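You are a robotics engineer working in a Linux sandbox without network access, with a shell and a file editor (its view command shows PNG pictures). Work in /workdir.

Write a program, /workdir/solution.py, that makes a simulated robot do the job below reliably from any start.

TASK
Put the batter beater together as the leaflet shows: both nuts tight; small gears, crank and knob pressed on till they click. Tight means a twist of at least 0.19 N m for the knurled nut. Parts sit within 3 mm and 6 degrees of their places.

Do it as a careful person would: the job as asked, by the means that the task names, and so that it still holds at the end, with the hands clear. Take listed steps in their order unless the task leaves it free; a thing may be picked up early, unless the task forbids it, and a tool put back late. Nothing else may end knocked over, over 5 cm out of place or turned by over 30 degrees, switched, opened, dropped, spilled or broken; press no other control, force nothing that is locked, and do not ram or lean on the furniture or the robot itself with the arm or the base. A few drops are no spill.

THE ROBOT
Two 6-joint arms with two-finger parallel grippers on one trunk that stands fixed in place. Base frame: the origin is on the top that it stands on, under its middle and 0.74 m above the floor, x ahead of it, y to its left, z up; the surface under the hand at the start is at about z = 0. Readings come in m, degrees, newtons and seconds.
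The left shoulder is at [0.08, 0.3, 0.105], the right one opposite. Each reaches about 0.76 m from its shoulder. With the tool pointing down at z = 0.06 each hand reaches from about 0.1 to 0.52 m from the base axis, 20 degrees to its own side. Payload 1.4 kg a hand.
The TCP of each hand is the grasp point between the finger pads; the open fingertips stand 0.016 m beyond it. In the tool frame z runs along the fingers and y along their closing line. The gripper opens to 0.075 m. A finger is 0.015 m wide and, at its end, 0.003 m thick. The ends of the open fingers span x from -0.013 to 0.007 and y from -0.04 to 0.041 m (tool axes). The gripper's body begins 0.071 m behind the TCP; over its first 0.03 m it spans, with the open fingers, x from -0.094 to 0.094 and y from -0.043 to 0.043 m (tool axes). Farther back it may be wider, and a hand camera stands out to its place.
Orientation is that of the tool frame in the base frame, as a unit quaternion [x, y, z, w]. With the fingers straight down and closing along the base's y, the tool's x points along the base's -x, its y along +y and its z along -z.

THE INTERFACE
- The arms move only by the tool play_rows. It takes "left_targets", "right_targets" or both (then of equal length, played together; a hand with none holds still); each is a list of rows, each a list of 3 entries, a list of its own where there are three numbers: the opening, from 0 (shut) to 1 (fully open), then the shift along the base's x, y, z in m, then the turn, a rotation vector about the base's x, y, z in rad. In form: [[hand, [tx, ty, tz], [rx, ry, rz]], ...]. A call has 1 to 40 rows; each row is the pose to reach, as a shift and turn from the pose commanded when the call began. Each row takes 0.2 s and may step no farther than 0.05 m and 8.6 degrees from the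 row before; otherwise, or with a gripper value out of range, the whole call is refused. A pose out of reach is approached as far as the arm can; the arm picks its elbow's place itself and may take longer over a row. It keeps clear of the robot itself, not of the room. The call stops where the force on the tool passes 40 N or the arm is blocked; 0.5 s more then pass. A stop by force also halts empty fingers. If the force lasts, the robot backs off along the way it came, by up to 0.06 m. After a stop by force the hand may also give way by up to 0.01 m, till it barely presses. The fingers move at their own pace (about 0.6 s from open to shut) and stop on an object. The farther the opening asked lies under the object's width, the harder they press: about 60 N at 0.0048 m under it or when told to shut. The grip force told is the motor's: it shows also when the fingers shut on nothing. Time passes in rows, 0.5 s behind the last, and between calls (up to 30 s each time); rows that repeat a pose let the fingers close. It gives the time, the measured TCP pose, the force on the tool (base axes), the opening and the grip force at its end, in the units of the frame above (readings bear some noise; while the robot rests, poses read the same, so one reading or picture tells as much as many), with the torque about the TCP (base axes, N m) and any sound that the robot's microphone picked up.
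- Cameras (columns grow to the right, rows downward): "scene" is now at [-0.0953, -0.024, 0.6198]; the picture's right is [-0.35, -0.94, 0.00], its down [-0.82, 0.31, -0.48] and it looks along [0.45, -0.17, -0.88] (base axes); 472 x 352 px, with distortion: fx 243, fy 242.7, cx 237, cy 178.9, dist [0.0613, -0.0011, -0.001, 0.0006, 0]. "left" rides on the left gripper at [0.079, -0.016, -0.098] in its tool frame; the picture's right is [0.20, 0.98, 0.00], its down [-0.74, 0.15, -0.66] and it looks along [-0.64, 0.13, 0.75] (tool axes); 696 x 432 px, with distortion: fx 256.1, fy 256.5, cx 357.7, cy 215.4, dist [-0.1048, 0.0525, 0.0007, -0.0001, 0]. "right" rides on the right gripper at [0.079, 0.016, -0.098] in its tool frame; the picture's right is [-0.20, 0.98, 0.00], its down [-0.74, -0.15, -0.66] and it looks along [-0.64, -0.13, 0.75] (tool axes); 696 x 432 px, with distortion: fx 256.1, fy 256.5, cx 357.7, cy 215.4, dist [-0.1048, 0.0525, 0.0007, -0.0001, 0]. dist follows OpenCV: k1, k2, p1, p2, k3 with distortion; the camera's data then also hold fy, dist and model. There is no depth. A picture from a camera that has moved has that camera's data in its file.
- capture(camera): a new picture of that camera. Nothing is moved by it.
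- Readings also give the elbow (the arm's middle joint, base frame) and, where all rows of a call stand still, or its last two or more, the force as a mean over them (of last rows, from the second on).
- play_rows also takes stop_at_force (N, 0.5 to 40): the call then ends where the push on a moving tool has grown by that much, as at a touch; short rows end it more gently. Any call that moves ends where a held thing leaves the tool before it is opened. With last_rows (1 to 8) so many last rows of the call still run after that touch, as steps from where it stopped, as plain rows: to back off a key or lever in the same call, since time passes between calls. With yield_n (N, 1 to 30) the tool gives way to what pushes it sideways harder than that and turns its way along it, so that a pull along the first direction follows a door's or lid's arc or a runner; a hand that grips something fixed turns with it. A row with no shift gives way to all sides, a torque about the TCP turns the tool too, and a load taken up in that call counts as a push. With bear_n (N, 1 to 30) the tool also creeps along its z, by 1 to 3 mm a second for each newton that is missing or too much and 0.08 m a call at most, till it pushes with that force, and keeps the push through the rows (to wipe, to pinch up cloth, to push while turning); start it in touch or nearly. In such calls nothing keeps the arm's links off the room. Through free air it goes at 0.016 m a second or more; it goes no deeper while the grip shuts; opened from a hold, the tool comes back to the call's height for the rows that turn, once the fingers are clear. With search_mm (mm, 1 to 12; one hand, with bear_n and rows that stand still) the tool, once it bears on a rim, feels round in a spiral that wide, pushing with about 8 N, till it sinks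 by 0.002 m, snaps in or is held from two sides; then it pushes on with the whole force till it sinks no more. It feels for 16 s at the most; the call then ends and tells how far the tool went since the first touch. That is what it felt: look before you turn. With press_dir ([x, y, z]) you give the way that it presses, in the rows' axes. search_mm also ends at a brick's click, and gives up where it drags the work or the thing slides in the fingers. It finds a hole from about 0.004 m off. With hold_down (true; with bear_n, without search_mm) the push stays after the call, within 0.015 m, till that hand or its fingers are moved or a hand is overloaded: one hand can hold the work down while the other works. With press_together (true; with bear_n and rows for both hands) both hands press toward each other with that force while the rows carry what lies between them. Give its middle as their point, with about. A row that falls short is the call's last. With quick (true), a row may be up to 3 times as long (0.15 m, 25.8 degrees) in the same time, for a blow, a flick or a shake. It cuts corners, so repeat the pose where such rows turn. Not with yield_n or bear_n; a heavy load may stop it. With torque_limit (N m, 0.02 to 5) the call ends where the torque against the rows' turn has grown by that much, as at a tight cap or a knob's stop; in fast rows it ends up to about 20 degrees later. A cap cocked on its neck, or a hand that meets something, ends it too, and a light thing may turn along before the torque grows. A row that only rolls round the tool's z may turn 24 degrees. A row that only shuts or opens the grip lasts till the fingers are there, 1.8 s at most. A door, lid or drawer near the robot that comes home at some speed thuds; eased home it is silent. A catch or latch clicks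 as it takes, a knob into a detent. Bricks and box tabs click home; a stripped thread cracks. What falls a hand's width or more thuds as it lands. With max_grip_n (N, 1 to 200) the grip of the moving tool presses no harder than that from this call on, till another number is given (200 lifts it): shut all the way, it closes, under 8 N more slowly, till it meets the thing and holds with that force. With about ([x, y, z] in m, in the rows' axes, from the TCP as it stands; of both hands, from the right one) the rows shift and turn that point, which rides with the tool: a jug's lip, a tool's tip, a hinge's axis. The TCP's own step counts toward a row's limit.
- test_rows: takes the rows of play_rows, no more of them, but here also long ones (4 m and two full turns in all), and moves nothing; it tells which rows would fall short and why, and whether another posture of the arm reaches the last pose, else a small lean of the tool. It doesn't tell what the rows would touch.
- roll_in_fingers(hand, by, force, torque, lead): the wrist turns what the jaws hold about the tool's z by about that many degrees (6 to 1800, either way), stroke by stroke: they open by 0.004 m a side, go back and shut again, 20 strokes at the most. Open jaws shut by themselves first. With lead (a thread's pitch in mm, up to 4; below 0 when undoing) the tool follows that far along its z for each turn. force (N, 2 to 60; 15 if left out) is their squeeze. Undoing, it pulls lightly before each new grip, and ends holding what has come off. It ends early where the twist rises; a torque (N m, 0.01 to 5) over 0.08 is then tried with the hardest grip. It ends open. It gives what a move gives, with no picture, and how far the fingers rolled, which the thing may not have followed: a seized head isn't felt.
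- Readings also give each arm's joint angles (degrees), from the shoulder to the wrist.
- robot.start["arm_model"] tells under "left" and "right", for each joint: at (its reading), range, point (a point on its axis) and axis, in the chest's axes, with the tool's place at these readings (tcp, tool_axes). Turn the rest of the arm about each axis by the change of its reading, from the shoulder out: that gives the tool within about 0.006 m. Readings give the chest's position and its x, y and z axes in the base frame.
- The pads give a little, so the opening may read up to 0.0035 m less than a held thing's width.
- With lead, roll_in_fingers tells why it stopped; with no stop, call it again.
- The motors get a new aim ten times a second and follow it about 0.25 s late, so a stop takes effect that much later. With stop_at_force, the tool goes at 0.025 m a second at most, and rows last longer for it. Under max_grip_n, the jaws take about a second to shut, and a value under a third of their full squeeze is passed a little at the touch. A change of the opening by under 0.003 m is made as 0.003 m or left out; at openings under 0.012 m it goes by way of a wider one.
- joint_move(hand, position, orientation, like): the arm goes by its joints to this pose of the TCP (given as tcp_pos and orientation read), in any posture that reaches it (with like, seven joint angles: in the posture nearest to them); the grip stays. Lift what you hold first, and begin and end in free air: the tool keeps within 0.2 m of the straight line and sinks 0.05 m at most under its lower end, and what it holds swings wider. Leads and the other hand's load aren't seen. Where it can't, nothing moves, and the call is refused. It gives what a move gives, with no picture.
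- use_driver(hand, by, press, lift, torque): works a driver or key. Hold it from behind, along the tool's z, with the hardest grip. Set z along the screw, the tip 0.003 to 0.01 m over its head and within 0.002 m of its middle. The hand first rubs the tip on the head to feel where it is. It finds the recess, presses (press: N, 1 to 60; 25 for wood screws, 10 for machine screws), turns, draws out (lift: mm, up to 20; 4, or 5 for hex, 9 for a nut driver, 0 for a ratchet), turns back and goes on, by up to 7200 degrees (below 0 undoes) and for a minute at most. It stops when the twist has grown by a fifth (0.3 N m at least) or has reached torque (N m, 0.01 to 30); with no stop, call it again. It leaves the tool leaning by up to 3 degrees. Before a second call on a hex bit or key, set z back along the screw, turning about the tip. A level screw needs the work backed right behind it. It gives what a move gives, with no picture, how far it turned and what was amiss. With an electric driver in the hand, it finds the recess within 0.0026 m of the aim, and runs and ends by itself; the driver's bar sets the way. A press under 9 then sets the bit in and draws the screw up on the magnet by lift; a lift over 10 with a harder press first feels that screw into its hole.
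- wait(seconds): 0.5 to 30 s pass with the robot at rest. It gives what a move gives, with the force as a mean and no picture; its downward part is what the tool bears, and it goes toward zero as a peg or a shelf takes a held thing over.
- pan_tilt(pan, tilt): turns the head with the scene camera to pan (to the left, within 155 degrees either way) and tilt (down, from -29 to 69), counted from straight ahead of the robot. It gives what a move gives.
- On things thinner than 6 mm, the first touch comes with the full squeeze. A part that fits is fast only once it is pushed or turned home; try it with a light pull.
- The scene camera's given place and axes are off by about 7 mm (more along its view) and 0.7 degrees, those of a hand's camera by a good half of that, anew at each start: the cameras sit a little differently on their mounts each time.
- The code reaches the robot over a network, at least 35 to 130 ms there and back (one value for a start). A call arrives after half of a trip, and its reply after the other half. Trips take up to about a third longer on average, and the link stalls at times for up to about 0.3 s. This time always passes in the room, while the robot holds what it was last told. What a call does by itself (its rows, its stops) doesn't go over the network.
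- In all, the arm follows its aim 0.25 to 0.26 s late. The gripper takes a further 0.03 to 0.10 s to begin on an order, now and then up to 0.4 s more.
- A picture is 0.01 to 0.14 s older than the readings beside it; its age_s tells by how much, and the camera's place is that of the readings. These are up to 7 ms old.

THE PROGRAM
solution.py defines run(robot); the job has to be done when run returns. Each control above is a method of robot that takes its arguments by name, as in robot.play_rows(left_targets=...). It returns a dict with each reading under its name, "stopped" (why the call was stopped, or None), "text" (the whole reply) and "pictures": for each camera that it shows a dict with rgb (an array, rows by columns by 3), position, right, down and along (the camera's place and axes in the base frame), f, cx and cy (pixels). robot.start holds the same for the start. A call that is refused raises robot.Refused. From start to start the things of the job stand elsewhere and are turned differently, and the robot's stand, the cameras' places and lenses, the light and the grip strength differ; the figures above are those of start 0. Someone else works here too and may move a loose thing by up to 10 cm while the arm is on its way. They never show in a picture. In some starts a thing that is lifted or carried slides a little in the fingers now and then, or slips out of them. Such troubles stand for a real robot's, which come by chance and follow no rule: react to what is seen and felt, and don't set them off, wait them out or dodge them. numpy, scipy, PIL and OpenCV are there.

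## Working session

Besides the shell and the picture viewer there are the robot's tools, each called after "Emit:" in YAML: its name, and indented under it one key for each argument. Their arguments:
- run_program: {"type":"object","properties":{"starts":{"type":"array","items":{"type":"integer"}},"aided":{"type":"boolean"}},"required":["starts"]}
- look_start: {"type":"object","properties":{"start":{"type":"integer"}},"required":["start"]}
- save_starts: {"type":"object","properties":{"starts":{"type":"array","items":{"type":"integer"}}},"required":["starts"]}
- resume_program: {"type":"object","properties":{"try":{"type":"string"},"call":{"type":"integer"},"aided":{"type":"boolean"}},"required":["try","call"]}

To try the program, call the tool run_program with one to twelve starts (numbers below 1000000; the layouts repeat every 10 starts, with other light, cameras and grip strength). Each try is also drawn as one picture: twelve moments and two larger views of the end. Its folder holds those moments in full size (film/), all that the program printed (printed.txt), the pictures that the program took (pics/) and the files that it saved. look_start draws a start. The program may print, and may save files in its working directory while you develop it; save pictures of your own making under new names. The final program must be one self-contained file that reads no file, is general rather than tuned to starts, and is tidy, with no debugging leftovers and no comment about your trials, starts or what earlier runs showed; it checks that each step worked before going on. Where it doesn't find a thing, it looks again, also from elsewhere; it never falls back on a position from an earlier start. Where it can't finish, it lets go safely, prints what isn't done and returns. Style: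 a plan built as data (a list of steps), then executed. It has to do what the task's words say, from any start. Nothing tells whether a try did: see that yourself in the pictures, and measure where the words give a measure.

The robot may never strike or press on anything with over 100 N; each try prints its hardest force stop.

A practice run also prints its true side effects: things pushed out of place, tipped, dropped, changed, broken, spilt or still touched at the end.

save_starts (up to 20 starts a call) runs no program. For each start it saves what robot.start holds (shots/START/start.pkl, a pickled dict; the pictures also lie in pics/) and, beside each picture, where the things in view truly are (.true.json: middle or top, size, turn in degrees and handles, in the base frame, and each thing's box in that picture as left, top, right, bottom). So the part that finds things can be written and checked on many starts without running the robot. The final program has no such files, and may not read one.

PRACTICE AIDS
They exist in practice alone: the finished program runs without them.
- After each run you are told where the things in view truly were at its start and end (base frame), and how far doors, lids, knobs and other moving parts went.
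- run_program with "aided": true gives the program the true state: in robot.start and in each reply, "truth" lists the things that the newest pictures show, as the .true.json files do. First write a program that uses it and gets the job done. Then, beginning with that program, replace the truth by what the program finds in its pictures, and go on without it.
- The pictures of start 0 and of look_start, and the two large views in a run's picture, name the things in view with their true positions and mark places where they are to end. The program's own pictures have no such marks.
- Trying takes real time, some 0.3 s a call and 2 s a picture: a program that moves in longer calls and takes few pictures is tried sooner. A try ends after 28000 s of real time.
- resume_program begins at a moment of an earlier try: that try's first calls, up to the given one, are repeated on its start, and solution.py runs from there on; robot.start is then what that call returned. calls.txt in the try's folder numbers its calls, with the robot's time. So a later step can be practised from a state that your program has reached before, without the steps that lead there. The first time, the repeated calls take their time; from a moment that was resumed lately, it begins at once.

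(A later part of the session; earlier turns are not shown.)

Emit:
run_program:
  starts: [0,1,2,3,4,5,6,7,8,9]
  aided: true

```text
start 0: the program ran to its end; ended at 93 s after 61 calls; force stops 0; side effects: none; picture: runs/008_start0/film.png
truly, at the start (base frame, m): beater stand middle [0.264, -0.14, 0.082], turned -18.0 degrees; beating pot middle [0.246, 0.104, 0.043], turned -92.0 degrees; gear bridge middle [0.432, 0.105, 0.029], turned -90.0 degrees; drive gear middle [0.395, -0.526, 0.023], turned -6.0 degrees; gear cover middle [0.508, 0.105, 0.021], turned -90.0 degrees; wire beater middle [0.314, -0.292, 0.065], turned 141.0 degrees; spacer sleeve middle [0.175, -0.394, 0.011], turned -179.0 degrees; wire beater middle [0.491, -0.085, 0.057], turned 42.0 degrees; spacer sleeve middle [0.242, -0.447, 0.019], turned 54.0 degrees; crank arm middle [0.282, -0.569, 0.009], turned 34.0 degrees; crank knob middle [0.503, -0.505, 0.012], turned -98.0 degrees; small gear middle [0.36, 0.044, 0.009], turned 173.0 degrees; knurled nut middle [0.417, -0.375, 0.014], turned -174.0 degrees; small gear middle [0.189, -0.276, 0.009], turned 15.0 degrees; knurled nut middle [0.545, -0.412, 0.006], turned -141.0 degrees; short divider middle [0.288, -0.652, 0.051], turned 0.0 degrees
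truly, at the end (base frame, m): beater stand middle [0.264, -0.14, 0.082], turned -18.0 degrees; beating pot middle [0.246, 0.104, 0.043], turned -92.0 degrees; gear bridge middle [0.432, 0.105, 0.029], turned -90.0 degrees; drive gear middle [0.395, -0.526, 0.023], turned -6.0 degrees; gear cover middle [0.508, 0.105, 0.021], turned -90.0 degrees; wire beater middle [0.314, -0.292, 0.065], turned 141.0 degrees; spacer sleeve middle [0.175, -0.394, 0.011], turned -179.0 degrees; wire beater middle [0.491, -0.085, 0.057], turned 42.0 degrees; spacer sleeve middle [0.242, -0.447, 0.019], turned 54.0 degrees; crank arm middle [0.282, -0.569, 0.009], turned 34.0 degrees; crank knob middle [0.503, -0.505, 0.012], turned -98.0 degrees; small gear middle [0.36, 0.044, 0.009], turned 173.0 degrees; knurled nut middle [0.417, -0.375, 0.014], turned -174.0 degrees; small gear middle [0.189, -0.276, 0.009], turned 15.0 degrees; knurled nut middle [0.545, -0.412, 0.006], turned -141.0 degrees; plate rest middle [0.47, 0.105, 0.009], turned -90.0 degrees
 tool turned by [-16.0, -20.0, 16.0] degrees about the base axes)', 'truth': [{'name': 'beater stand', 'centre': [0.264, -0.14, 0.082], 'size': [0.23, 0.135, 0.164], 'yaw': -18.0, 'tilt': 0, 'foot_top_z': [0.0, 0.164]}, {'name': 'beating pot', 'centre': [0.246, 0.104, 0.043], 'size': [0.215, 0.134, 0.085], 'yaw': -92.0, 'tilt': 0, 'foot_top_z': [0.0, 0.085]}, {'name': 'gear bridge', 'centre': [0.432, 0.105, 0.029], 'size': [0.212, 0.044, 0.023], 'yaw': -90.0, 'tilt': 0, 'foot_top_z': [0.017, 0.04]}, {'name': 'drive gear', 'centre': [0.395, -0.526, 0.023], 'size': [0.045, 0.045, 0.045], 'yaw': -6.0, 'tilt': 0, 'foot_top_z': [0.0, 0.045]}, {'name': 'gear cover', 'centre': [0.508, 0.105, 0.021], 'size': [0.212, 0.05, 0.008], 'yaw': -90.0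, 'tilt': 0, 'foot_top_z': [0.017, 0.025]}, {'name': 'wire beater', 'centre': [0.314, -0.292, 0.065], 'size': [0.042, 0.042, 0.114], 'yaw': 141.0, 'tilt': 0, 'foot_top_z': [0.008, 0.122]}, {'name': 'spacer sleeve', 'centre': [0.175, -0.394, 0.011], 'size': [0.015, 0.015, 0.021], 'yaw': -179.0, 'tilt': 0, 'foot_top_z': [0.0, 0.021]}, {'name': 'wire beater', 'centre': [0.491, -0.085, 0.057], 'size': [0.042, 0.042, 0.114], 'yaw': 42.0, 'tilt': 0, 'foot_top_z': [0.0, 0.114]}, {'name': 'spacer sleeve', 'centre': [0.242, -0.447, 0.019], 'size': [0.015, 0.015, 0.021], 'yaw': 54.0, 'tilt': 0, 'foot_top_z': [0.008, 0.029]}, {'name': 'crank arm', 'centre': [0.282, -0.569, 0.009], 'size': [0.077, 0.021, 0.03], 'yaw': 34.0, 'tilt': 90, 'foot_top_z': [-0.004, 0.022]}, {'name': 'crank knob', 'centre': [0.503, -0.505, 0.012], 'size': [0.025, 0.025, 0.039], 'yaw': -98.0, 'tilt': 83, 'foot_top_z': [-0.008, 0.031]}, {'name': 'small gear', 'centre': [0.36, 0.044, 0.009], 'size': [0.024, 0.024, 0.018], 'yaw': 173.0, 'tilt': 0, 'foot_top_z': [0.0, 0.019]}, {'name': 'knurled nut', 'centre': [0.417, -0.375, 0.014], 'size': [0.024, 0.024, 0.012], 'yaw': -174.0, 'tilt': 0, 'foot_top_z': [0.008, 0.02]}, {'name': 'small gear', 'centre': [0.189, -0.276, 0.009], 'size': [0.024, 0.024, 0.018], 'yaw': 15.0, 'tilt': 0, 'foot_top_z': [0.0, 0.019]}, {'name': 'knurled nut', 'centre': [0.545, -0.412, 0.006], 'size': [0.024, 0.024, 0.012], 'yaw': -141.0, 'tilt': 0, 'foot_top_z': [0.0, 0.012]}, {'name': 'plate rest', 'centre': [0.47, 0.105, 0.009], 'size': [0.15, 0.12, 0.017], 'yaw': -90.0, 'tilt': 0, 'foot_top_z': [0.0, 0.017]}]}
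[176, 167, 158, 149, 140, 131, 122, 114, 105, 97, 89, 82, 74, 64, 54, 44, 35, 25, 16, 7, 0, -6, -8, -16, -24, -23, -22, -27, -23, -31]

start 1: the program ran to its end; ended at 94 s after 61 calls; force stops 0; side effects: none; picture: runs/008_start1/film.png
truly, at the start (base frame, m): beater stand middle [0.319, -0.069, 0.082], turned -88.0 degrees; beating pot middle [0.271, 0.236, 0.043], turned -119.0 degrees; gear bridge middle [0.432, 0.155, 0.029], turned -90.0 degrees; drive gear middle [0.488, -0.143, 0.023], turned -82.0 degrees; gear cover middle [0.508, 0.155, 0.021], turned -90.0 degrees; wire beater middle [0.359, -0.479, 0.057], turned -35.0 degrees; spacer sleeve middle [0.496, -0.01, 0.011], turned -13.0 degrees; wire beater middle [0.49, -0.48, 0.057], turned -90.0 degrees; spacer sleeve middle [0.461, -0.022, 0.011], turned 178.0 degrees; crank arm middle [0.299, -0.283, 0.017], turned 18.0 degrees; crank knob middle [0.273, -0.392, 0.02], turned 3.0 degrees; small gear middle [0.193, -0.224, 0.009], turned 82.0 degrees; knurled nut middle [0.431, -0.487, 0.006], turned 161.0 degrees; small gear middle [0.154, -0.032, 0.009], turned -40.0 degrees; knurled nut middle [0.202, -0.364, 0.006], turned 43.0 degrees; short divider middle [0.288, -0.602, 0.051], turned 0.0 degrees
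truly, at the end (base frame, m): beater stand middle [0.319, -0.069, 0.082], turned -88.0 degrees; beating pot middle [0.271, 0.236, 0.043], turned -119.0 degrees; gear bridge middle [0.432, 0.155, 0.029], turned -90.0 degrees; drive gear middle [0.488, -0.143, 0.023], turned -82.0 degrees; gear cover middle [0.508, 0.155, 0.021], turned -90.0 degrees; wire beater middle [0.359, -0.479, 0.057], turned -35.0 degrees; spacer sleeve middle [0.496, -0.01, 0.011], turned -13.0 degrees; wire beater middle [0.49, -0.48, 0.057], turned -90.0 degrees; spacer sleeve middle [0.461, -0.022, 0.011], turned 178.0 degrees; crank arm middle [0.299, -0.283, 0.017], turned 18.0 degrees; crank knob middle [0.273, -0.392, 0.02], turned 3.0 degrees; small gear middle [0.193, -0.224, 0.009], turned 82.0 degrees; knurled nut middle [0.431, -0.487, 0.006], turned 161.0 degrees; small gear middle [0.154, -0.032, 0.009], turned -40.0 degrees; knurled nut middle [0.202, -0.364, 0.006], turned 43.0 degrees; plate rest middle [0.47, 0.155, 0.009], turned -90.0 degrees
s with the tool turned by [-16.0, -20.0, 16.0] degrees about the base axes)', 'truth': [{'name': 'beater stand', 'centre': [0.319, -0.069, 0.082], 'size': [0.23, 0.135, 0.164], 'yaw': -88.0, 'tilt': 0, 'foot_top_z': [0.0, 0.164]}, {'name': 'beating pot', 'centre': [0.271, 0.236, 0.043], 'size': [0.215, 0.134, 0.085], 'yaw': -119.0, 'tilt': 0, 'foot_top_z': [0.0, 0.085]}, {'name': 'gear bridge', 'centre': [0.432, 0.155, 0.029], 'size': [0.212, 0.044, 0.023], 'yaw': -90.0, 'tilt': 0, 'foot_top_z': [0.017, 0.04]}, {'name': 'drive gear', 'centre': [0.488, -0.143, 0.023], 'size': [0.045, 0.045, 0.045], 'yaw': -82.0, 'tilt': 0, 'foot_top_z': [0.0, 0.045]}, {'name': 'gear cover', 'centre': [0.508, 0.155, 0.021], 'size': [0.212, 0.05, 0.008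], 'yaw': -90.0, 'tilt': 0, 'foot_top_z': [0.017, 0.025]}, {'name': 'wire beater', 'centre': [0.359, -0.479, 0.057], 'size': [0.042, 0.042, 0.114], 'yaw': -35.0, 'tilt': 0, 'foot_top_z': [0.0, 0.114]}, {'name': 'spacer sleeve', 'centre': [0.496, -0.01, 0.011], 'size': [0.015, 0.015, 0.021], 'yaw': -13.0, 'tilt': 0, 'foot_top_z': [0.0, 0.021]}, {'name': 'wire beater', 'centre': [0.49, -0.48, 0.057], 'size': [0.042, 0.042, 0.114], 'yaw': -90.0, 'tilt': 0, 'foot_top_z': [0.0, 0.114]}, {'name': 'spacer sleeve', 'centre': [0.461, -0.022, 0.011], 'size': [0.015, 0.015, 0.021], 'yaw': 178.0, 'tilt': 0, 'foot_top_z': [0.0, 0.021]}, {'name': 'crank arm', 'centre': [0.299, -0.283, 0.017], 'size': [0.077, 0.021, 0.03], 'yaw': 18.0, 'tilt': 90, 'foot_top_z': [0.004, 0.03]}, {'name': 'crank knob', 'centre': [0.273, -0.392, 0.02], 'size': [0.025, 0.025, 0.039], 'yaw': 3.0, 'tilt': 82, 'foot_top_z': [0.004, 0.035]}, {'name': 'small gear', 'centre': [0.193, -0.224, 0.009], 'size': [0.024, 0.024, 0.018], 'yaw': 82.0, 'tilt': 0, 'foot_top_z': [0.0, 0.019]}, {'name': 'knurled nut', 'centre': [0.431, -0.487, 0.006], 'size': [0.024, 0.024, 0.012], 'yaw': 161.0, 'tilt': 0, 'foot_top_z': [0.0, 0.012]}, {'name': 'small gear', 'centre': [0.154, -0.032, 0.009], 'size': [0.024, 0.024, 0.018], 'yaw': -40.0, 'tilt': 0, 'foot_top_z': [0.0, 0.019]}, {'name': 'knurled nut', 'centre': [0.202, -0.364, 0.006], 'size': [0.024, 0.024, 0.012], 'yaw': 43.0, 'tilt': 0, 'foot_top_z': [0.0, 0.012]}, {'name': 'plate rest', 'centre': [0.47, 0.155, 0.009], 'size': [0.15, 0.12, 0.017], 'yaw': -90.0, 'tilt': 0, 'foot_top_z': [0.0, 0.017]}]}
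[174, 164, 155, 146, 137, 128, 119, 111, 103, 95, 87, 80, 72, 62, 52, 42, 33, 23, 14, 5, -1, -6, -9, -19, -26, -23, -23, -26, -25, -32]

start 2: the program ran to its end; ended at 80 s after 52 calls; force stops 0; side effects: none; picture: runs/008_start2/film.png
truly, at the start (base frame, m): beater stand middle [0.309, -0.079, 0.082], turned -90.0 degrees; beating pot middle [0.246, 0.171, 0.043], turned -11.0 degrees; gear bridge middle [0.432, 0.105, 0.029], turned -90.0 degrees; drive gear middle [0.441, -0.222, 0.023], turned -166.0 degrees; gear cover middle [0.508, 0.105, 0.021], turned -90.0 degrees; wire beater middle [0.449, -0.139, 0.057], turned -89.0 degrees; spacer sleeve middle [0.293, -0.525, 0.011], turned 84.0 degrees; wire beater middle [0.457, -0.058, 0.057], turned -38.0 degrees; spacer sleeve middle [0.43, -0.474, 0.019], turned -136.0 degrees; crank arm middle [0.355, -0.443, 0.017], turned 124.0 degrees; crank knob middle [0.246, -0.444, 0.02], turned 147.0 degrees; small gear middle [0.387, -0.298, 0.017], turned 93.0 degrees; knurled nut middle [0.186, -0.017, 0.006], turned 168.0 degrees; small gear middle [0.538, -0.465, 0.009], turned 103.0 degrees; knurled nut middle [0.157, -0.315, 0.006], turned 172.0 degrees; short divider middle [0.288, -0.652, 0.051], turned 0.0 degrees
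truly, at the end (base frame, m): beater stand middle [0.309, -0.079, 0.082], turned -90.0 degrees; beating pot middle [0.246, 0.171, 0.043], turned -11.0 degrees; gear bridge middle [0.432, 0.105, 0.029], turned -90.0 degrees; drive gear middle [0.441, -0.222, 0.023], turned -166.0 degrees; gear cover middle [0.508, 0.105, 0.021], turned -90.0 degrees; wire beater middle [0.449, -0.139, 0.057], turned -89.0 degrees; spacer sleeve middle [0.293, -0.525, 0.011], turned 84.0 degrees; wire beater middle [0.457, -0.058, 0.057], turned -38.0 degrees; spacer sleeve middle [0.43, -0.474, 0.019], turned -136.0 degrees; crank arm middle [0.355, -0.443, 0.017], turned 124.0 degrees; crank knob middle [0.246, -0.444, 0.02], turned 147.0 degrees; small gear middle [0.387, -0.298, 0.017], turned 93.0 degrees; knurled nut middle [0.186, -0.017, 0.006], turned 168.0 degrees; small gear middle [0.538, -0.465, 0.009], turned 103.0 degrees; knurled nut middle [0.157, -0.315, 0.006], turned 172.0 degrees; short divider middle [0.288, -0.652, 0.051], turned 0.0 degrees

start 3: the program ran to its end; ended at 84 s after 52 calls; force stops 0; side effects: none; picture: runs/008_start3/film.png
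truly, at the start (base frame, m): beater stand middle [0.214, 0.025, 0.082], turned 14.0 degrees; beating pot middle [0.263, 0.284, 0.043], turned 103.0 degrees; gear bridge middle [0.432, 0.205, 0.029], turned -90.0 degrees; drive gear middle [0.575, -0.344, 0.023], turned 75.0 degrees; gear cover middle [0.508, 0.205, 0.021], turned -90.0 degrees; wire beater middle [0.149, -0.119, 0.057], turned -126.0 degrees; spacer sleeve middle [0.409, 0.018, 0.011], turned 77.0 degrees; wire beater middle [0.319, -0.173, 0.065], turned -34.0 degrees; spacer sleeve middle [0.122, -0.256, 0.011], turned -73.0 degrees; crank arm middle [0.219, -0.437, 0.009], turned 29.0 degrees; crank knob middle [0.175, -0.249, 0.012], turned -72.0 degrees; small gear middle [0.428, -0.372, 0.017], turned 21.0 degrees; knurled nut middle [0.487, -0.051, 0.006], turned 0.0 degrees; small gear middle [0.366, -0.36, 0.017], turned 57.0 degrees; knurled nut middle [0.412, -0.329, 0.014], turned -76.0 degrees; beater parts board middle [0.373, -0.268, 0.018], turned -90.0 degrees
truly, at the end (base frame, m): beater stand middle [0.214, 0.025, 0.082], turned 14.0 degrees; beating pot middle [0.263, 0.284, 0.043], turned 103.0 degrees; gear bridge middle [0.432, 0.205, 0.029], turned -90.0 degrees; drive gear middle [0.575, -0.344, 0.023], turned 75.0 degrees; gear cover middle [0.508, 0.205, 0.021], turned -90.0 degrees; wire beater middle [0.149, -0.119, 0.057], turned -126.0 degrees; spacer sleeve middle [0.409, 0.018, 0.011], turned 77.0 degrees; wire beater middle [0.319, -0.173, 0.065], turned -34.0 degrees; spacer sleeve middle [0.122, -0.256, 0.011], turned -73.0 degrees; crank arm middle [0.219, -0.437, 0.009], turned 29.0 degrees; crank knob middle [0.175, -0.249, 0.012], turned -72.0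 degrees; small gear middle [0.428, -0.372, 0.017], turned 21.0 degrees; knurled nut middle [0.487, -0.051, 0.006], turned 0.0 degrees; small gear middle [0.366, -0.36, 0.017], turned 57.0 degrees; knurled nut middle [0.412, -0.329, 0.014], turned -76.0 degrees; short divider middle [0.288, -0.552, 0.051], turned 0.0 degrees

start 4: the program ran to its end; ended at 80 s after 52 calls; force stops 0; side effects: none; picture: runs/008_start4/film.png
truly, at the start (base frame, m): beater stand middle [0.199, 0.12, 0.082], turned 174.0 degrees; beating pot middle [0.26, 0.44, 0.043], turned -102.0 degrees; gear bridge middle [0.328, 0.252, 0.012], turned 177.0 degrees; drive gear middle [0.42, -0.234, 0.028], turned -175.0 degrees; gear cover middle [0.508, 0.355, 0.021], turned -90.0 degrees; wire beater middle [0.592, -0.194, 0.057], turned -84.0 degrees; spacer sleeve middle [0.129, -0.02, 0.011], turned 79.0 degrees; wire beater middle [0.487, 0.095, 0.057], turned -156.0 degrees; spacer sleeve middle [0.481, -0.209, 0.019], turned 131.0 degrees; crank arm middle [0.284, -0.166, 0.017], turned -60.0 degrees; crank knob middle [0.416, 0.022, 0.012], turned 115.0 degrees; small gear middle [0.17, -0.32, 0.009], turned 105.0 degrees; knurled nut middle [0.487, 0.026, 0.006], turned -28.0 degrees; small gear middle [0.502, -0.118, 0.017], turned 147.0 degrees; knurled nut middle [0.079, -0.035, 0.006], turned 53.0 degrees; plate rest middle [0.47, 0.355, 0.009], turned -90.0 degrees
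truly, at the end (base frame, m): beater stand middle [0.199, 0.12, 0.082], turned 174.0 degrees; beating pot middle [0.26, 0.44, 0.043], turned -102.0 degrees; gear bridge middle [0.328, 0.252, 0.012], turned 177.0 degrees; drive gear middle [0.42, -0.234, 0.028], turned -175.0 degrees; gear cover middle [0.508, 0.355, 0.021], turned -90.0 degrees; wire beater middle [0.592, -0.194, 0.057], turned -84.0 degrees; spacer sleeve middle [0.129, -0.02, 0.011], turned 79.0 degrees; wire beater middle [0.487, 0.095, 0.057], turned -156.0 degrees; spacer sleeve middle [0.481, -0.209, 0.019], turned 131.0 degrees; crank arm middle [0.284, -0.166, 0.017], turned -60.0 degrees; crank knob middle [0.416, 0.022, 0.012], turned 115.0 degrees; small gear middle [0.17, -0.32, 0.009], turned 105.0 degrees; knurled nut middle [0.487, 0.026, 0.006], turned -28.0 degrees; small gear middle [0.502, -0.118, 0.017], turned 147.0 degrees; knurled nut middle [0.079, -0.035, 0.006], turned 53.0 degrees; short divider middle [0.288, -0.444, 0.051], turned 0.0 degrees

start 5: the program ran to its end; ended at 83 s after 52 calls; force stops 0; side effects: none; picture: runs/008_start5/film.png
truly, at the start (base frame, m): beater stand middle [0.216, -0.121, 0.082], turned -2.0 degrees; beating pot middle [0.261, 0.251, 0.043], turned -72.0 degrees; gear bridge middle [0.307, 0.04, 0.012], turned -11.0 degrees; drive gear middle [0.426, -0.222, 0.031], turned 80.0 degrees; gear cover middle [0.478, 0.176, 0.021], turned -86.0 degrees; wire beater middle [0.236, -0.463, 0.057], turned 85.0 degrees; spacer sleeve middle [0.236, -0.385, 0.019], turned -79.0 degrees; wire beater middle [0.621, -0.355, 0.015], turned 28.0 degrees; spacer sleeve middle [0.426, -0.159, 0.011], turned 132.0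 degrees; crank arm middle [0.503, -0.052, 0.009], turned 50.0 degrees; crank knob middle [0.492, -0.238, 0.019], turned 40.0 degrees; small gear middle [0.374, -0.127, 0.009], turned 24.0 degrees; knurled nut middle [0.364, -0.227, 0.014], turned -72.0 degrees; small gear middle [0.509, -0.177, 0.009], turned 73.0 degrees; knurled nut middle [0.443, -0.421, 0.014], turned -60.0 degrees; beater parts board middle [0.373, -0.318, 0.018], turned -90.0 degrees
truly, at the end (base frame, m): beater stand middle [0.216, -0.121, 0.082], turned -2.0 degrees; beating pot middle [0.261, 0.251, 0.043], turned -72.0 degrees; gear bridge middle [0.307, 0.04, 0.012], turned -11.0 degrees; drive gear middle [0.426, -0.222, 0.031], turned 80.0 degrees; gear cover middle [0.478, 0.176, 0.021], turned -86.0 degrees; wire beater middle [0.236, -0.463, 0.057], turned 85.0 degrees; spacer sleeve middle [0.236, -0.385, 0.019], turned -79.0 degrees; wire beater middle [0.621, -0.355, 0.015], turned 28.0 degrees; spacer sleeve middle [0.426, -0.159, 0.011], turned 132.0 degrees; crank arm middle [0.503, -0.052, 0.009], turned 50.0 degrees; crank knob middle [0.492, -0.238, 0.019], turned 40.0 degrees; small gear middle [0.374, -0.127, 0.009], turned 24.0 degrees; knurled nut middle [0.364, -0.227, 0.014], turned -72.0 degrees; small gear middle [0.509, -0.177, 0.009], turned 73.0 degrees; knurled nut middle [0.443, -0.421, 0.014], turned -60.0 degrees; short divider middle [0.288, -0.602, 0.051], turned 0.0 degrees

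start 6: the program ran to its end; ended at 81 s after 52 calls; force stops 0; side effects: none; picture: runs/008_start6/film.png
truly, at the start (base frame, m): beater stand middle [0.268, -0.064, 0.082], turned 70.0 degrees; beating pot middle [0.253, 0.203, 0.043], turned -99.0 degrees; gear bridge middle [0.43, 0.157, 0.028], turned 90.0 degrees; drive gear middle [0.438, -0.18, 0.023], turned -29.0 degrees; gear cover middle [0.496, 0.081, 0.021], turned -94.0 degrees; wire beater middle [0.465, -0.577, 0.015], turned -169.0 degrees; spacer sleeve middle [0.256, -0.489, 0.008], turned 5.0 degrees; wire beater middle [0.399, -0.335, 0.065], turned 38.0 degrees; spacer sleeve middle [0.521, -0.155, 0.011], turned -165.0 degrees; crank arm middle [0.466, -0.107, 0.009], turned 163.0 degrees; crank knob middle [0.483, -0.444, 0.02], turned 5.0 degrees; small gear middle [0.38, -0.275, 0.017], turned 157.0 degrees; knurled nut middle [0.488, -0.382, 0.014], turned -179.0 degrees; knurled nut middle [0.274, -0.554, 0.006], turned -132.0 degrees; beater parts board middle [0.373, -0.368, 0.018], turned -90.0 degrees; plate rest middle [0.458, 0.083, 0.009], turned -94.0 degrees
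truly, at the end (base frame, m): beater stand middle [0.268, -0.064, 0.082], turned 70.0 degrees; beating pot middle [0.253, 0.203, 0.043], turned -99.0 degrees; gear bridge middle [0.43, 0.157, 0.028], turned 90.0 degrees; drive gear middle [0.438, -0.18, 0.023], turned -29.0 degrees; gear cover middle [0.496, 0.081, 0.021], turned -94.0 degrees; wire beater middle [0.465, -0.577, 0.015], turned -169.0 degrees; spacer sleeve middle [0.256, -0.489, 0.008], turned 5.0 degrees; wire beater middle [0.399, -0.335, 0.065], turned 38.0 degrees; spacer sleeve middle [0.521, -0.155, 0.011], turned -165.0 degrees; crank arm middle [0.466, -0.107, 0.009], turned 163.0 degrees; crank knob middle [0.483, -0.444, 0.02], turned 5.0 degrees; small gear middle [0.38, -0.275, 0.017], turned 157.0 degrees; knurled nut middle [0.488, -0.382, 0.014], turned -179.0 degrees; small gear middle [0.177, -0.404, 0.009], turned -12.0 degrees; knurled nut middle [0.274, -0.554, 0.006], turned -132.0 degrees; short divider middle [0.288, -0.652, 0.051], turned 0.0 degrees

start 7: the program ran to its end; ended at 81 s after 52 calls; force stops 0; side effects: none; picture: runs/008_start7/film.png
truly, at the start (base frame, m): beater stand middle [0.324, 0.128, 0.082], turned -88.0 degrees; beating pot middle [0.279, 0.458, 0.043], turned -62.0 degrees; gear bridge middle [0.432, 0.355, 0.029], turned -90.0 degrees; drive gear middle [0.145, 0.042, 0.023], turned 47.0 degrees; gear cover middle [0.508, 0.355, 0.021], turned -90.0 degrees; wire beater middle [0.457, -0.03, 0.065], turned -117.0 degrees; spacer sleeve middle [0.469, -0.214, 0.019], turned -16.0 degrees; wire beater middle [0.301, -0.145, 0.065], turned 110.0 degrees; spacer sleeve middle [0.178, -0.24, 0.011], turned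 51.0 degrees; crank arm middle [0.139, 0.127, 0.009], turned 154.0 degrees; crank knob middle [0.295, -0.229, 0.017], turned -118.0 degrees; small gear middle [0.219, 0.025, 0.009], turned -66.0 degrees; knurled nut middle [0.434, 0.216, 0.006], turned 7.0 degrees; small gear middle [0.414, -0.272, 0.009], turned -120.0 degrees; knurled nut middle [0.123, -0.117, 0.006], turned -168.0 degrees; plate rest middle [0.47, 0.355, 0.009], turned -90.0 degrees
truly, at the end (base frame, m): beater stand middle [0.324, 0.128, 0.082], turned -88.0 degrees; beating pot middle [0.279, 0.458, 0.043], turned -62.0 degrees; gear bridge middle [0.432, 0.355, 0.029], turned -90.0 degrees; drive gear middle [0.145, 0.042, 0.023], turned 47.0 degrees; gear cover middle [0.508, 0.355, 0.021], turned -90.0 degrees; wire beater middle [0.457, -0.03, 0.065], turned -117.0 degrees; spacer sleeve middle [0.469, -0.214, 0.019], turned -16.0 degrees; wire beater middle [0.301, -0.145, 0.065], turned 110.0 degrees; spacer sleeve middle [0.178, -0.24, 0.011], turned 51.0 degrees; crank arm middle [0.139, 0.127, 0.009], turned 154.0 degrees; crank knob middle [0.295, -0.229, 0.017], turned -118.0 degrees; small gear middle [0.219, 0.025, 0.009], turned -66.0 degrees; knurled nut middle [0.434, 0.216, 0.006], turned 7.0 degrees; small gear middle [0.414, -0.272, 0.009], turned -120.0 degrees; knurled nut middle [0.123, -0.117, 0.006], turned -168.0 degrees; short divider middle [0.288, -0.444, 0.051], turned 0.0 degrees

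start 8: the program ran to its end; ended at 80 s after 52 calls; force stops 0; side effects: none; picture: runs/008_start8/film.png
truly, at the start (base frame, m): beater stand middle [0.318, 0.24, 0.082], turned -90.0 degrees; beating pot middle [0.218, 0.493, 0.043], turned 148.0 degrees; gear bridge middle [0.432, 0.455, 0.029], turned -90.0 degrees; drive gear middle [0.15, 0.033, 0.023], turned -37.0 degrees; gear cover middle [0.508, 0.455, 0.021], turned -90.0 degrees; wire beater middle [0.457, 0.275, 0.057], turned 69.0 degrees; spacer sleeve middle [0.214, 0.259, 0.011], turned 162.0 degrees; wire beater middle [0.459, 0.166, 0.057], turned 8.0 degrees; spacer sleeve middle [0.205, 0.321, 0.011], turned -13.0 degrees; crank arm middle [0.187, -0.175, 0.009], turned 76.0 degrees; crank knob middle [0.36, 0.108, 0.012], turned 73.0 degrees; small gear middle [0.474, -0.178, 0.009], turned -46.0 degrees; knurled nut middle [0.3, 0.002, 0.014], turned -39.0 degrees; small gear middle [0.297, -0.199, 0.009], turned -94.0 degrees; knurled nut middle [0.615, -0.079, 0.006], turned -55.0 degrees; long divider middle [0.373, -0.365, 0.051], turned -90.0 degrees
truly, at the end (base frame, m): beater stand middle [0.318, 0.24, 0.082], turned -90.0 degrees; beating pot middle [0.218, 0.493, 0.043], turned 148.0 degrees; gear bridge middle [0.432, 0.455, 0.029], turned -90.0 degrees; drive gear middle [0.15, 0.033, 0.023], turned -37.0 degrees; gear cover middle [0.508, 0.455, 0.021], turned -90.0 degrees; wire beater middle [0.457, 0.275, 0.057], turned 69.0 degrees; spacer sleeve middle [0.214, 0.259, 0.011], turned 162.0 degrees; wire beater middle [0.459, 0.166, 0.057], turned 8.0 degrees; spacer sleeve middle [0.205, 0.321, 0.011], turned -13.0 degrees; crank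 arm middle [0.187, -0.175, 0.009], turned 76.0 degrees; crank knob middle [0.36, 0.108, 0.012], turned 73.0 degrees; small gear middle [0.474, -0.178, 0.009], turned -46.0 degrees; knurled nut middle [0.3, 0.002, 0.014], turned -39.0 degrees; small gear middle [0.297, -0.199, 0.009], turned -94.0 degrees; knurled nut middle [0.615, -0.079, 0.006], turned -55.0 degrees; short divider middle [0.288, -0.428, 0.051], turned 0.0 degrees

start 9: the program ran to its end; ended at 80 s after 52 calls; force stops 0; side effects: none; picture: runs/008_start9/film.png
truly, at the start (base frame, m): beater stand middle [0.322, 0.138, 0.082], turned -93.0 degrees; beating pot middle [0.247, 0.387, 0.043], turned 19.0 degrees; gear bridge middle [0.432, 0.355, 0.029], turned -90.0 degrees; drive gear middle [0.146, 0.117, 0.023], turned 90.0 degrees; gear cover middle [0.508, 0.355, 0.021], turned -90.0 degrees; wire beater middle [0.099, 0.045, 0.057], turned -109.0 degrees; spacer sleeve middle [0.439, 0.076, 0.011], turned 23.0 degrees; wire beater middle [0.24, -0.16, 0.065], turned -12.0 degrees; spacer sleeve middle [0.34, -0.166, 0.019], turned 63.0 degrees; crank arm middle [0.143, -0.112, 0.009], turned 150.0 degrees; crank knob middle [0.503, -0.126, 0.02], turned 27.0 degrees; small gear middle [0.484, 0.137, 0.009], turned -18.0 degrees; knurled nut middle [0.399, -0.22, 0.014], turned -78.0 degrees; small gear middle [0.411, -0.159, 0.017], turned -80.0 degrees; knurled nut middle [0.207, 0.096, 0.006], turned 0.0 degrees; plate rest middle [0.47, 0.355, 0.009], turned -90.0 degrees
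truly, at the end (base frame, m): beater stand middle [0.322, 0.138, 0.082], turned -93.0 degrees; beating pot middle [0.247, 0.387, 0.043], turned 19.0 degrees; gear bridge middle [0.432, 0.355, 0.029], turned -90.0 degrees; drive gear middle [0.146, 0.117, 0.023], turned 90.0 degrees; gear cover middle [0.508, 0.355, 0.021], turned -90.0 degrees; wire beater middle [0.099, 0.045, 0.057], turned -109.0 degrees; spacer sleeve middle [0.439, 0.076, 0.011], turned 23.0 degrees; wire beater middle [0.24, -0.16, 0.065], turned -12.0 degrees; spacer sleeve middle [0.34, -0.166, 0.019], turned 63.0 degrees; crank arm middle [0.143, -0.112, 0.009], turned 150.0 degrees; crank knob middle [0.503, -0.126, 0.02], turned 27.0 degrees; small gear middle [0.484, 0.137, 0.009], turned -18.0 degrees; knurled nut middle [0.399, -0.22, 0.014], turned -78.0 degrees; small gear middle [0.411, -0.159, 0.017], turned -80.0 degrees; knurled nut middle [0.207, 0.096, 0.006], turned 0.0 degrees; short divider middle [0.288, -0.444, 0.051], turned 0.0 degrees
```

```bash
cd /workdir && sed "s/'truth':.*//" runs/008_start0/printed.txt | cut -c1-900; cat runs/008_start*/printed.txt | grep noway
```

```text
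{'stopped': None, 'text': 'left hand would fall short: row 23, 24, 25, 26, 27, 28, 29, 30 (row 23: the arm would meet the other arm; short by 0.005 m and 0.0 degrees; no clear posture reaches the last pose from here)', 'left hand would fall short': 'row 23, 24, 25, 26, 27, 28, 29, 30 (row 23: the arm would meet the other arm; short by 0.005 m and 0.0 degrees; no clear posture reaches the last pose from here)', 
[152, 142, 132, 122, 112, 102, 92, 82, 72, 62, 52, 42, 32, 22, 13, 3, -6, -15, -16, -18, -18, -19, -27, -23, -30, -31, -37, -46, -52, -50]
{'stopped': None, 'text': 'left hand would fall short: row 18, 19, 20, 21, 22, 23, 24, 25, 26, 27, 28, 29, 30 (row 18: the arm would meet the other arm; short by 0.005 m and 0.0 degrees; no clear posture reaches the last pose from here)', 'left hand would fall short': 'row 18, 19, 20, 21, 22, 23, 24, 25, 26, 27, 28, 29, 30 (row 18: the arm would meet the other arm; short by 0.005 m and 0.0 degrees; no clear posture reaches the last pose from here)', 
[145, 136, 126, 117, 107, 97, 88, 78, 68, 59, 49, 40, 30, 20, 11, 1, -6, -11, -21, -21, -22, -22, -27, -36, -45, -46, 213, 213, 213, 213]
{'stopped': None, 'text': 'every row is in reach', 'every row is in reach': '', 
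[177, 168, 159, 149, 140, 131, 122, 113, 105, 96, 88, 81, 73, 65, 56, 48, 41, 33, 26, 18, 11, 3, -2, -11, -17, -18, -15, -17, -17, -17]
{'stopped': None, 'text': 'left hand would fall short: row 28, 29, 30 (row 28: the arm would meet the other arm; short by 0.01 m and 0.0 degrees; no clear posture reaches the last pose from here; it does with the tool turned by [-16.0, -20.0, 16.0] degrees about the base axes)', 'left hand would fall short': 'row 28, 29, 30 (row 28: the arm would meet the other arm; short by 0.01 m and 0.0 degrees; no clear posture reaches the last pose from here; it does with the tool turned by [-16.0, -20.0, 16.0] degrees about the base axes)', 
[176, 167, 158, 149, 140, 131, 122, 114, 105, 97, 89, 82, 74, 64, 54, 44, 35, 25, 16, 7, 0, -6, -8, -16, -24, -23, -22, -27, -23, -31]
```

```bash
cd /workdir && ls -la . src dev runs && wc -l src/*.py
```

```text
.:
total 100
drwxr-xr-x 10 agent agent  4096 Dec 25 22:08 .
drwxr-xr-x 22 root  root   4096 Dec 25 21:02 ..
drwxr-xr-x  2 agent agent  4096 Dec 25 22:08 __pycache__
drwxr-xr-x  2 agent agent  4096 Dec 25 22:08 dev
drwxr-xr-x  2 agent agent  4096 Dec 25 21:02 pics
drwxr-xr-x 19 agent agent  4096 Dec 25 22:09 runs
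drwxr-xr-x 12 agent agent  4096 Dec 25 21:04 shots
-rw-r--r--  1 agent agent 56461 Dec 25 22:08 solution.py
drwxr-xr-x  2 agent agent  4096 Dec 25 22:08 src
drwxr-xr-x  3 agent agent  4096 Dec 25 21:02 start0
drwxr-xr-x  2 agent agent  4096 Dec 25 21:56 v

dev:
total 120
drwxr-xr-x  2 agent agent 4096 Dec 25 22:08 .
drwxr-xr-x 10 agent agent 4096 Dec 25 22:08 ..
-rw-r--r--  1 agent agent  860 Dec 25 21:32 an4.py
-rw-r--r--  1 agent agent 2329 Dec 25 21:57 anchor.py
-rw-r--r--  1 agent agent 2764 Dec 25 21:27 ba.py
-rw-r--r--  1 agent agent 3499 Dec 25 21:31 base0.py
-rwxr-xr-x  1 agent agent  139 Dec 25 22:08 build.sh
-rw-r--r--  1 agent agent  730 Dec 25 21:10 cam0.py
-rw-r--r--  1 agent agent 1204 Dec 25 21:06 ex1.py
-rw-r--r--  1 agent agent 1378 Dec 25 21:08 ex2.py
-rw-r--r--  1 agent agent 1476 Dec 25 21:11 ex3.py
-rw-r--r--  1 agent agent 1421 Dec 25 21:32 ex4.py
-rw-r--r--  1 agent agent  576 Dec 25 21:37 ex5.py
-rw-r--r--  1 agent agent 2367 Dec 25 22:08 ex6.py
-rw-r--r--  1 agent agent 2252 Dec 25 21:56 families.py
-rw-r--r--  1 agent agent 2412 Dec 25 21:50 fitfinger.py
-rw-r--r--  1 agent agent 1317 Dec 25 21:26 fitk.py
-rw-r--r--  1 agent agent 2556 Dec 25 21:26 fitk2.py
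-rw-r--r--  1 agent agent 1796 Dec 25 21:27 fitk3.py
-rw-r--r--  1 agent agent 1537 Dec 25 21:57 fitk4.py
-rw-r--r--  1 agent agent 2297 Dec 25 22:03 fitshape.py
-rw-r--r--  1 agent agent 1457 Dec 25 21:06 kin.py
-rw-r--r--  1 agent agent 5803 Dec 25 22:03 lib.py
-rw-r--r--  1 agent agent  856 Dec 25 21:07 mont.py
-rw-r--r--  1 agent agent  351 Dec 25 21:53 prep0.py
-rw-r--r--  1 agent agent 2373 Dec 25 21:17 sfm.py
-rw-r--r--  1 agent agent  629 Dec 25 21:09 show.py
-rw-r--r--  1 agent agent  645 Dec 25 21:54 showfit.py
-rw-r--r--  1 agent agent  664 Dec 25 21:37 zoom.py

runs:
total 76
drwxr-xr-x 19 agent agent 4096 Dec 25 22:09 .
drwxr-xr-x 10 agent agent 4096 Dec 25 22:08 ..
drwxr-xr-x  4 agent agent 4096 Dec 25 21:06 002_start0
drwxr-xr-x  4 agent agent 4096 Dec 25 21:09 003_start0
drwxr-xr-x  4 agent agent 4096 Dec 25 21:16 004_start0
drwxr-xr-x  4 agent agent 4096 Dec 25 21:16 004_start3
drwxr-xr-x  4 agent agent 4096 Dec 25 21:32 005_start0
drwxr-xr-x  4 agent agent 4096 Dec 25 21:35 006_start0
drwxr-xr-x  4 agent agent 4096 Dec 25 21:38 007_start0
drwxr-xr-x  4 agent agent 4096 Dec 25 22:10 008_start0
drwxr-xr-x  4 agent agent 4096 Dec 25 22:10 008_start1
drwxr-xr-x  4 agent agent 4096 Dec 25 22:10 008_start2
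drwxr-xr-x  4 agent agent 4096 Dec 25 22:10 008_start3
drwxr-xr-x  4 agent agent 4096 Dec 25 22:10 008_start4
drwxr-xr-x  4 agent agent 4096 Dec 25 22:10 008_start5
drwxr-xr-x  4 agent agent 4096 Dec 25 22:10 008_start6
drwxr-xr-x  4 agent agent 4096 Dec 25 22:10 008_start7
drwxr-xr-x  4 agent agent 4096 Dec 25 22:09 008_start8
drwxr-xr-x  4 agent agent 4096 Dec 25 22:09 008_start9

src:
total 72
drwxr-xr-x  2 agent agent  4096 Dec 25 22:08 .
drwxr-xr-x 10 agent agent  4096 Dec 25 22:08 ..
-rw-r--r--  1 agent agent  2627 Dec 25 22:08 a_geometry.py
-rw-r--r--  1 agent agent 11531 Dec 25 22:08 b1_solids.py
-rw-r--r--  1 agent agent  2424 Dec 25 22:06 b2_shapes.py
-rw-r--r--  1 agent agent  6442 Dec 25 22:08 c_kinematics.py
-rw-r--r--  1 agent agent 13760 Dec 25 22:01 d_vision.py
-rw-r--r--  1 agent agent  6506 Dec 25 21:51 e_calibration.py
-rw-r--r--  1 agent agent  4083 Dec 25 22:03 f_robot.py
-rw-r--r--  1 agent agent  6721 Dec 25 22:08 g_room.py
   91 src/a_geometry.py
  230 src/b1_solids.py
   43 src/b2_shapes.py
  133 src/c_kinematics.py
  242 src/d_vision.py
  111 src/e_calibration.py
   93 src/f_robot.py
  139 src/g_room.py
 1082 total
```

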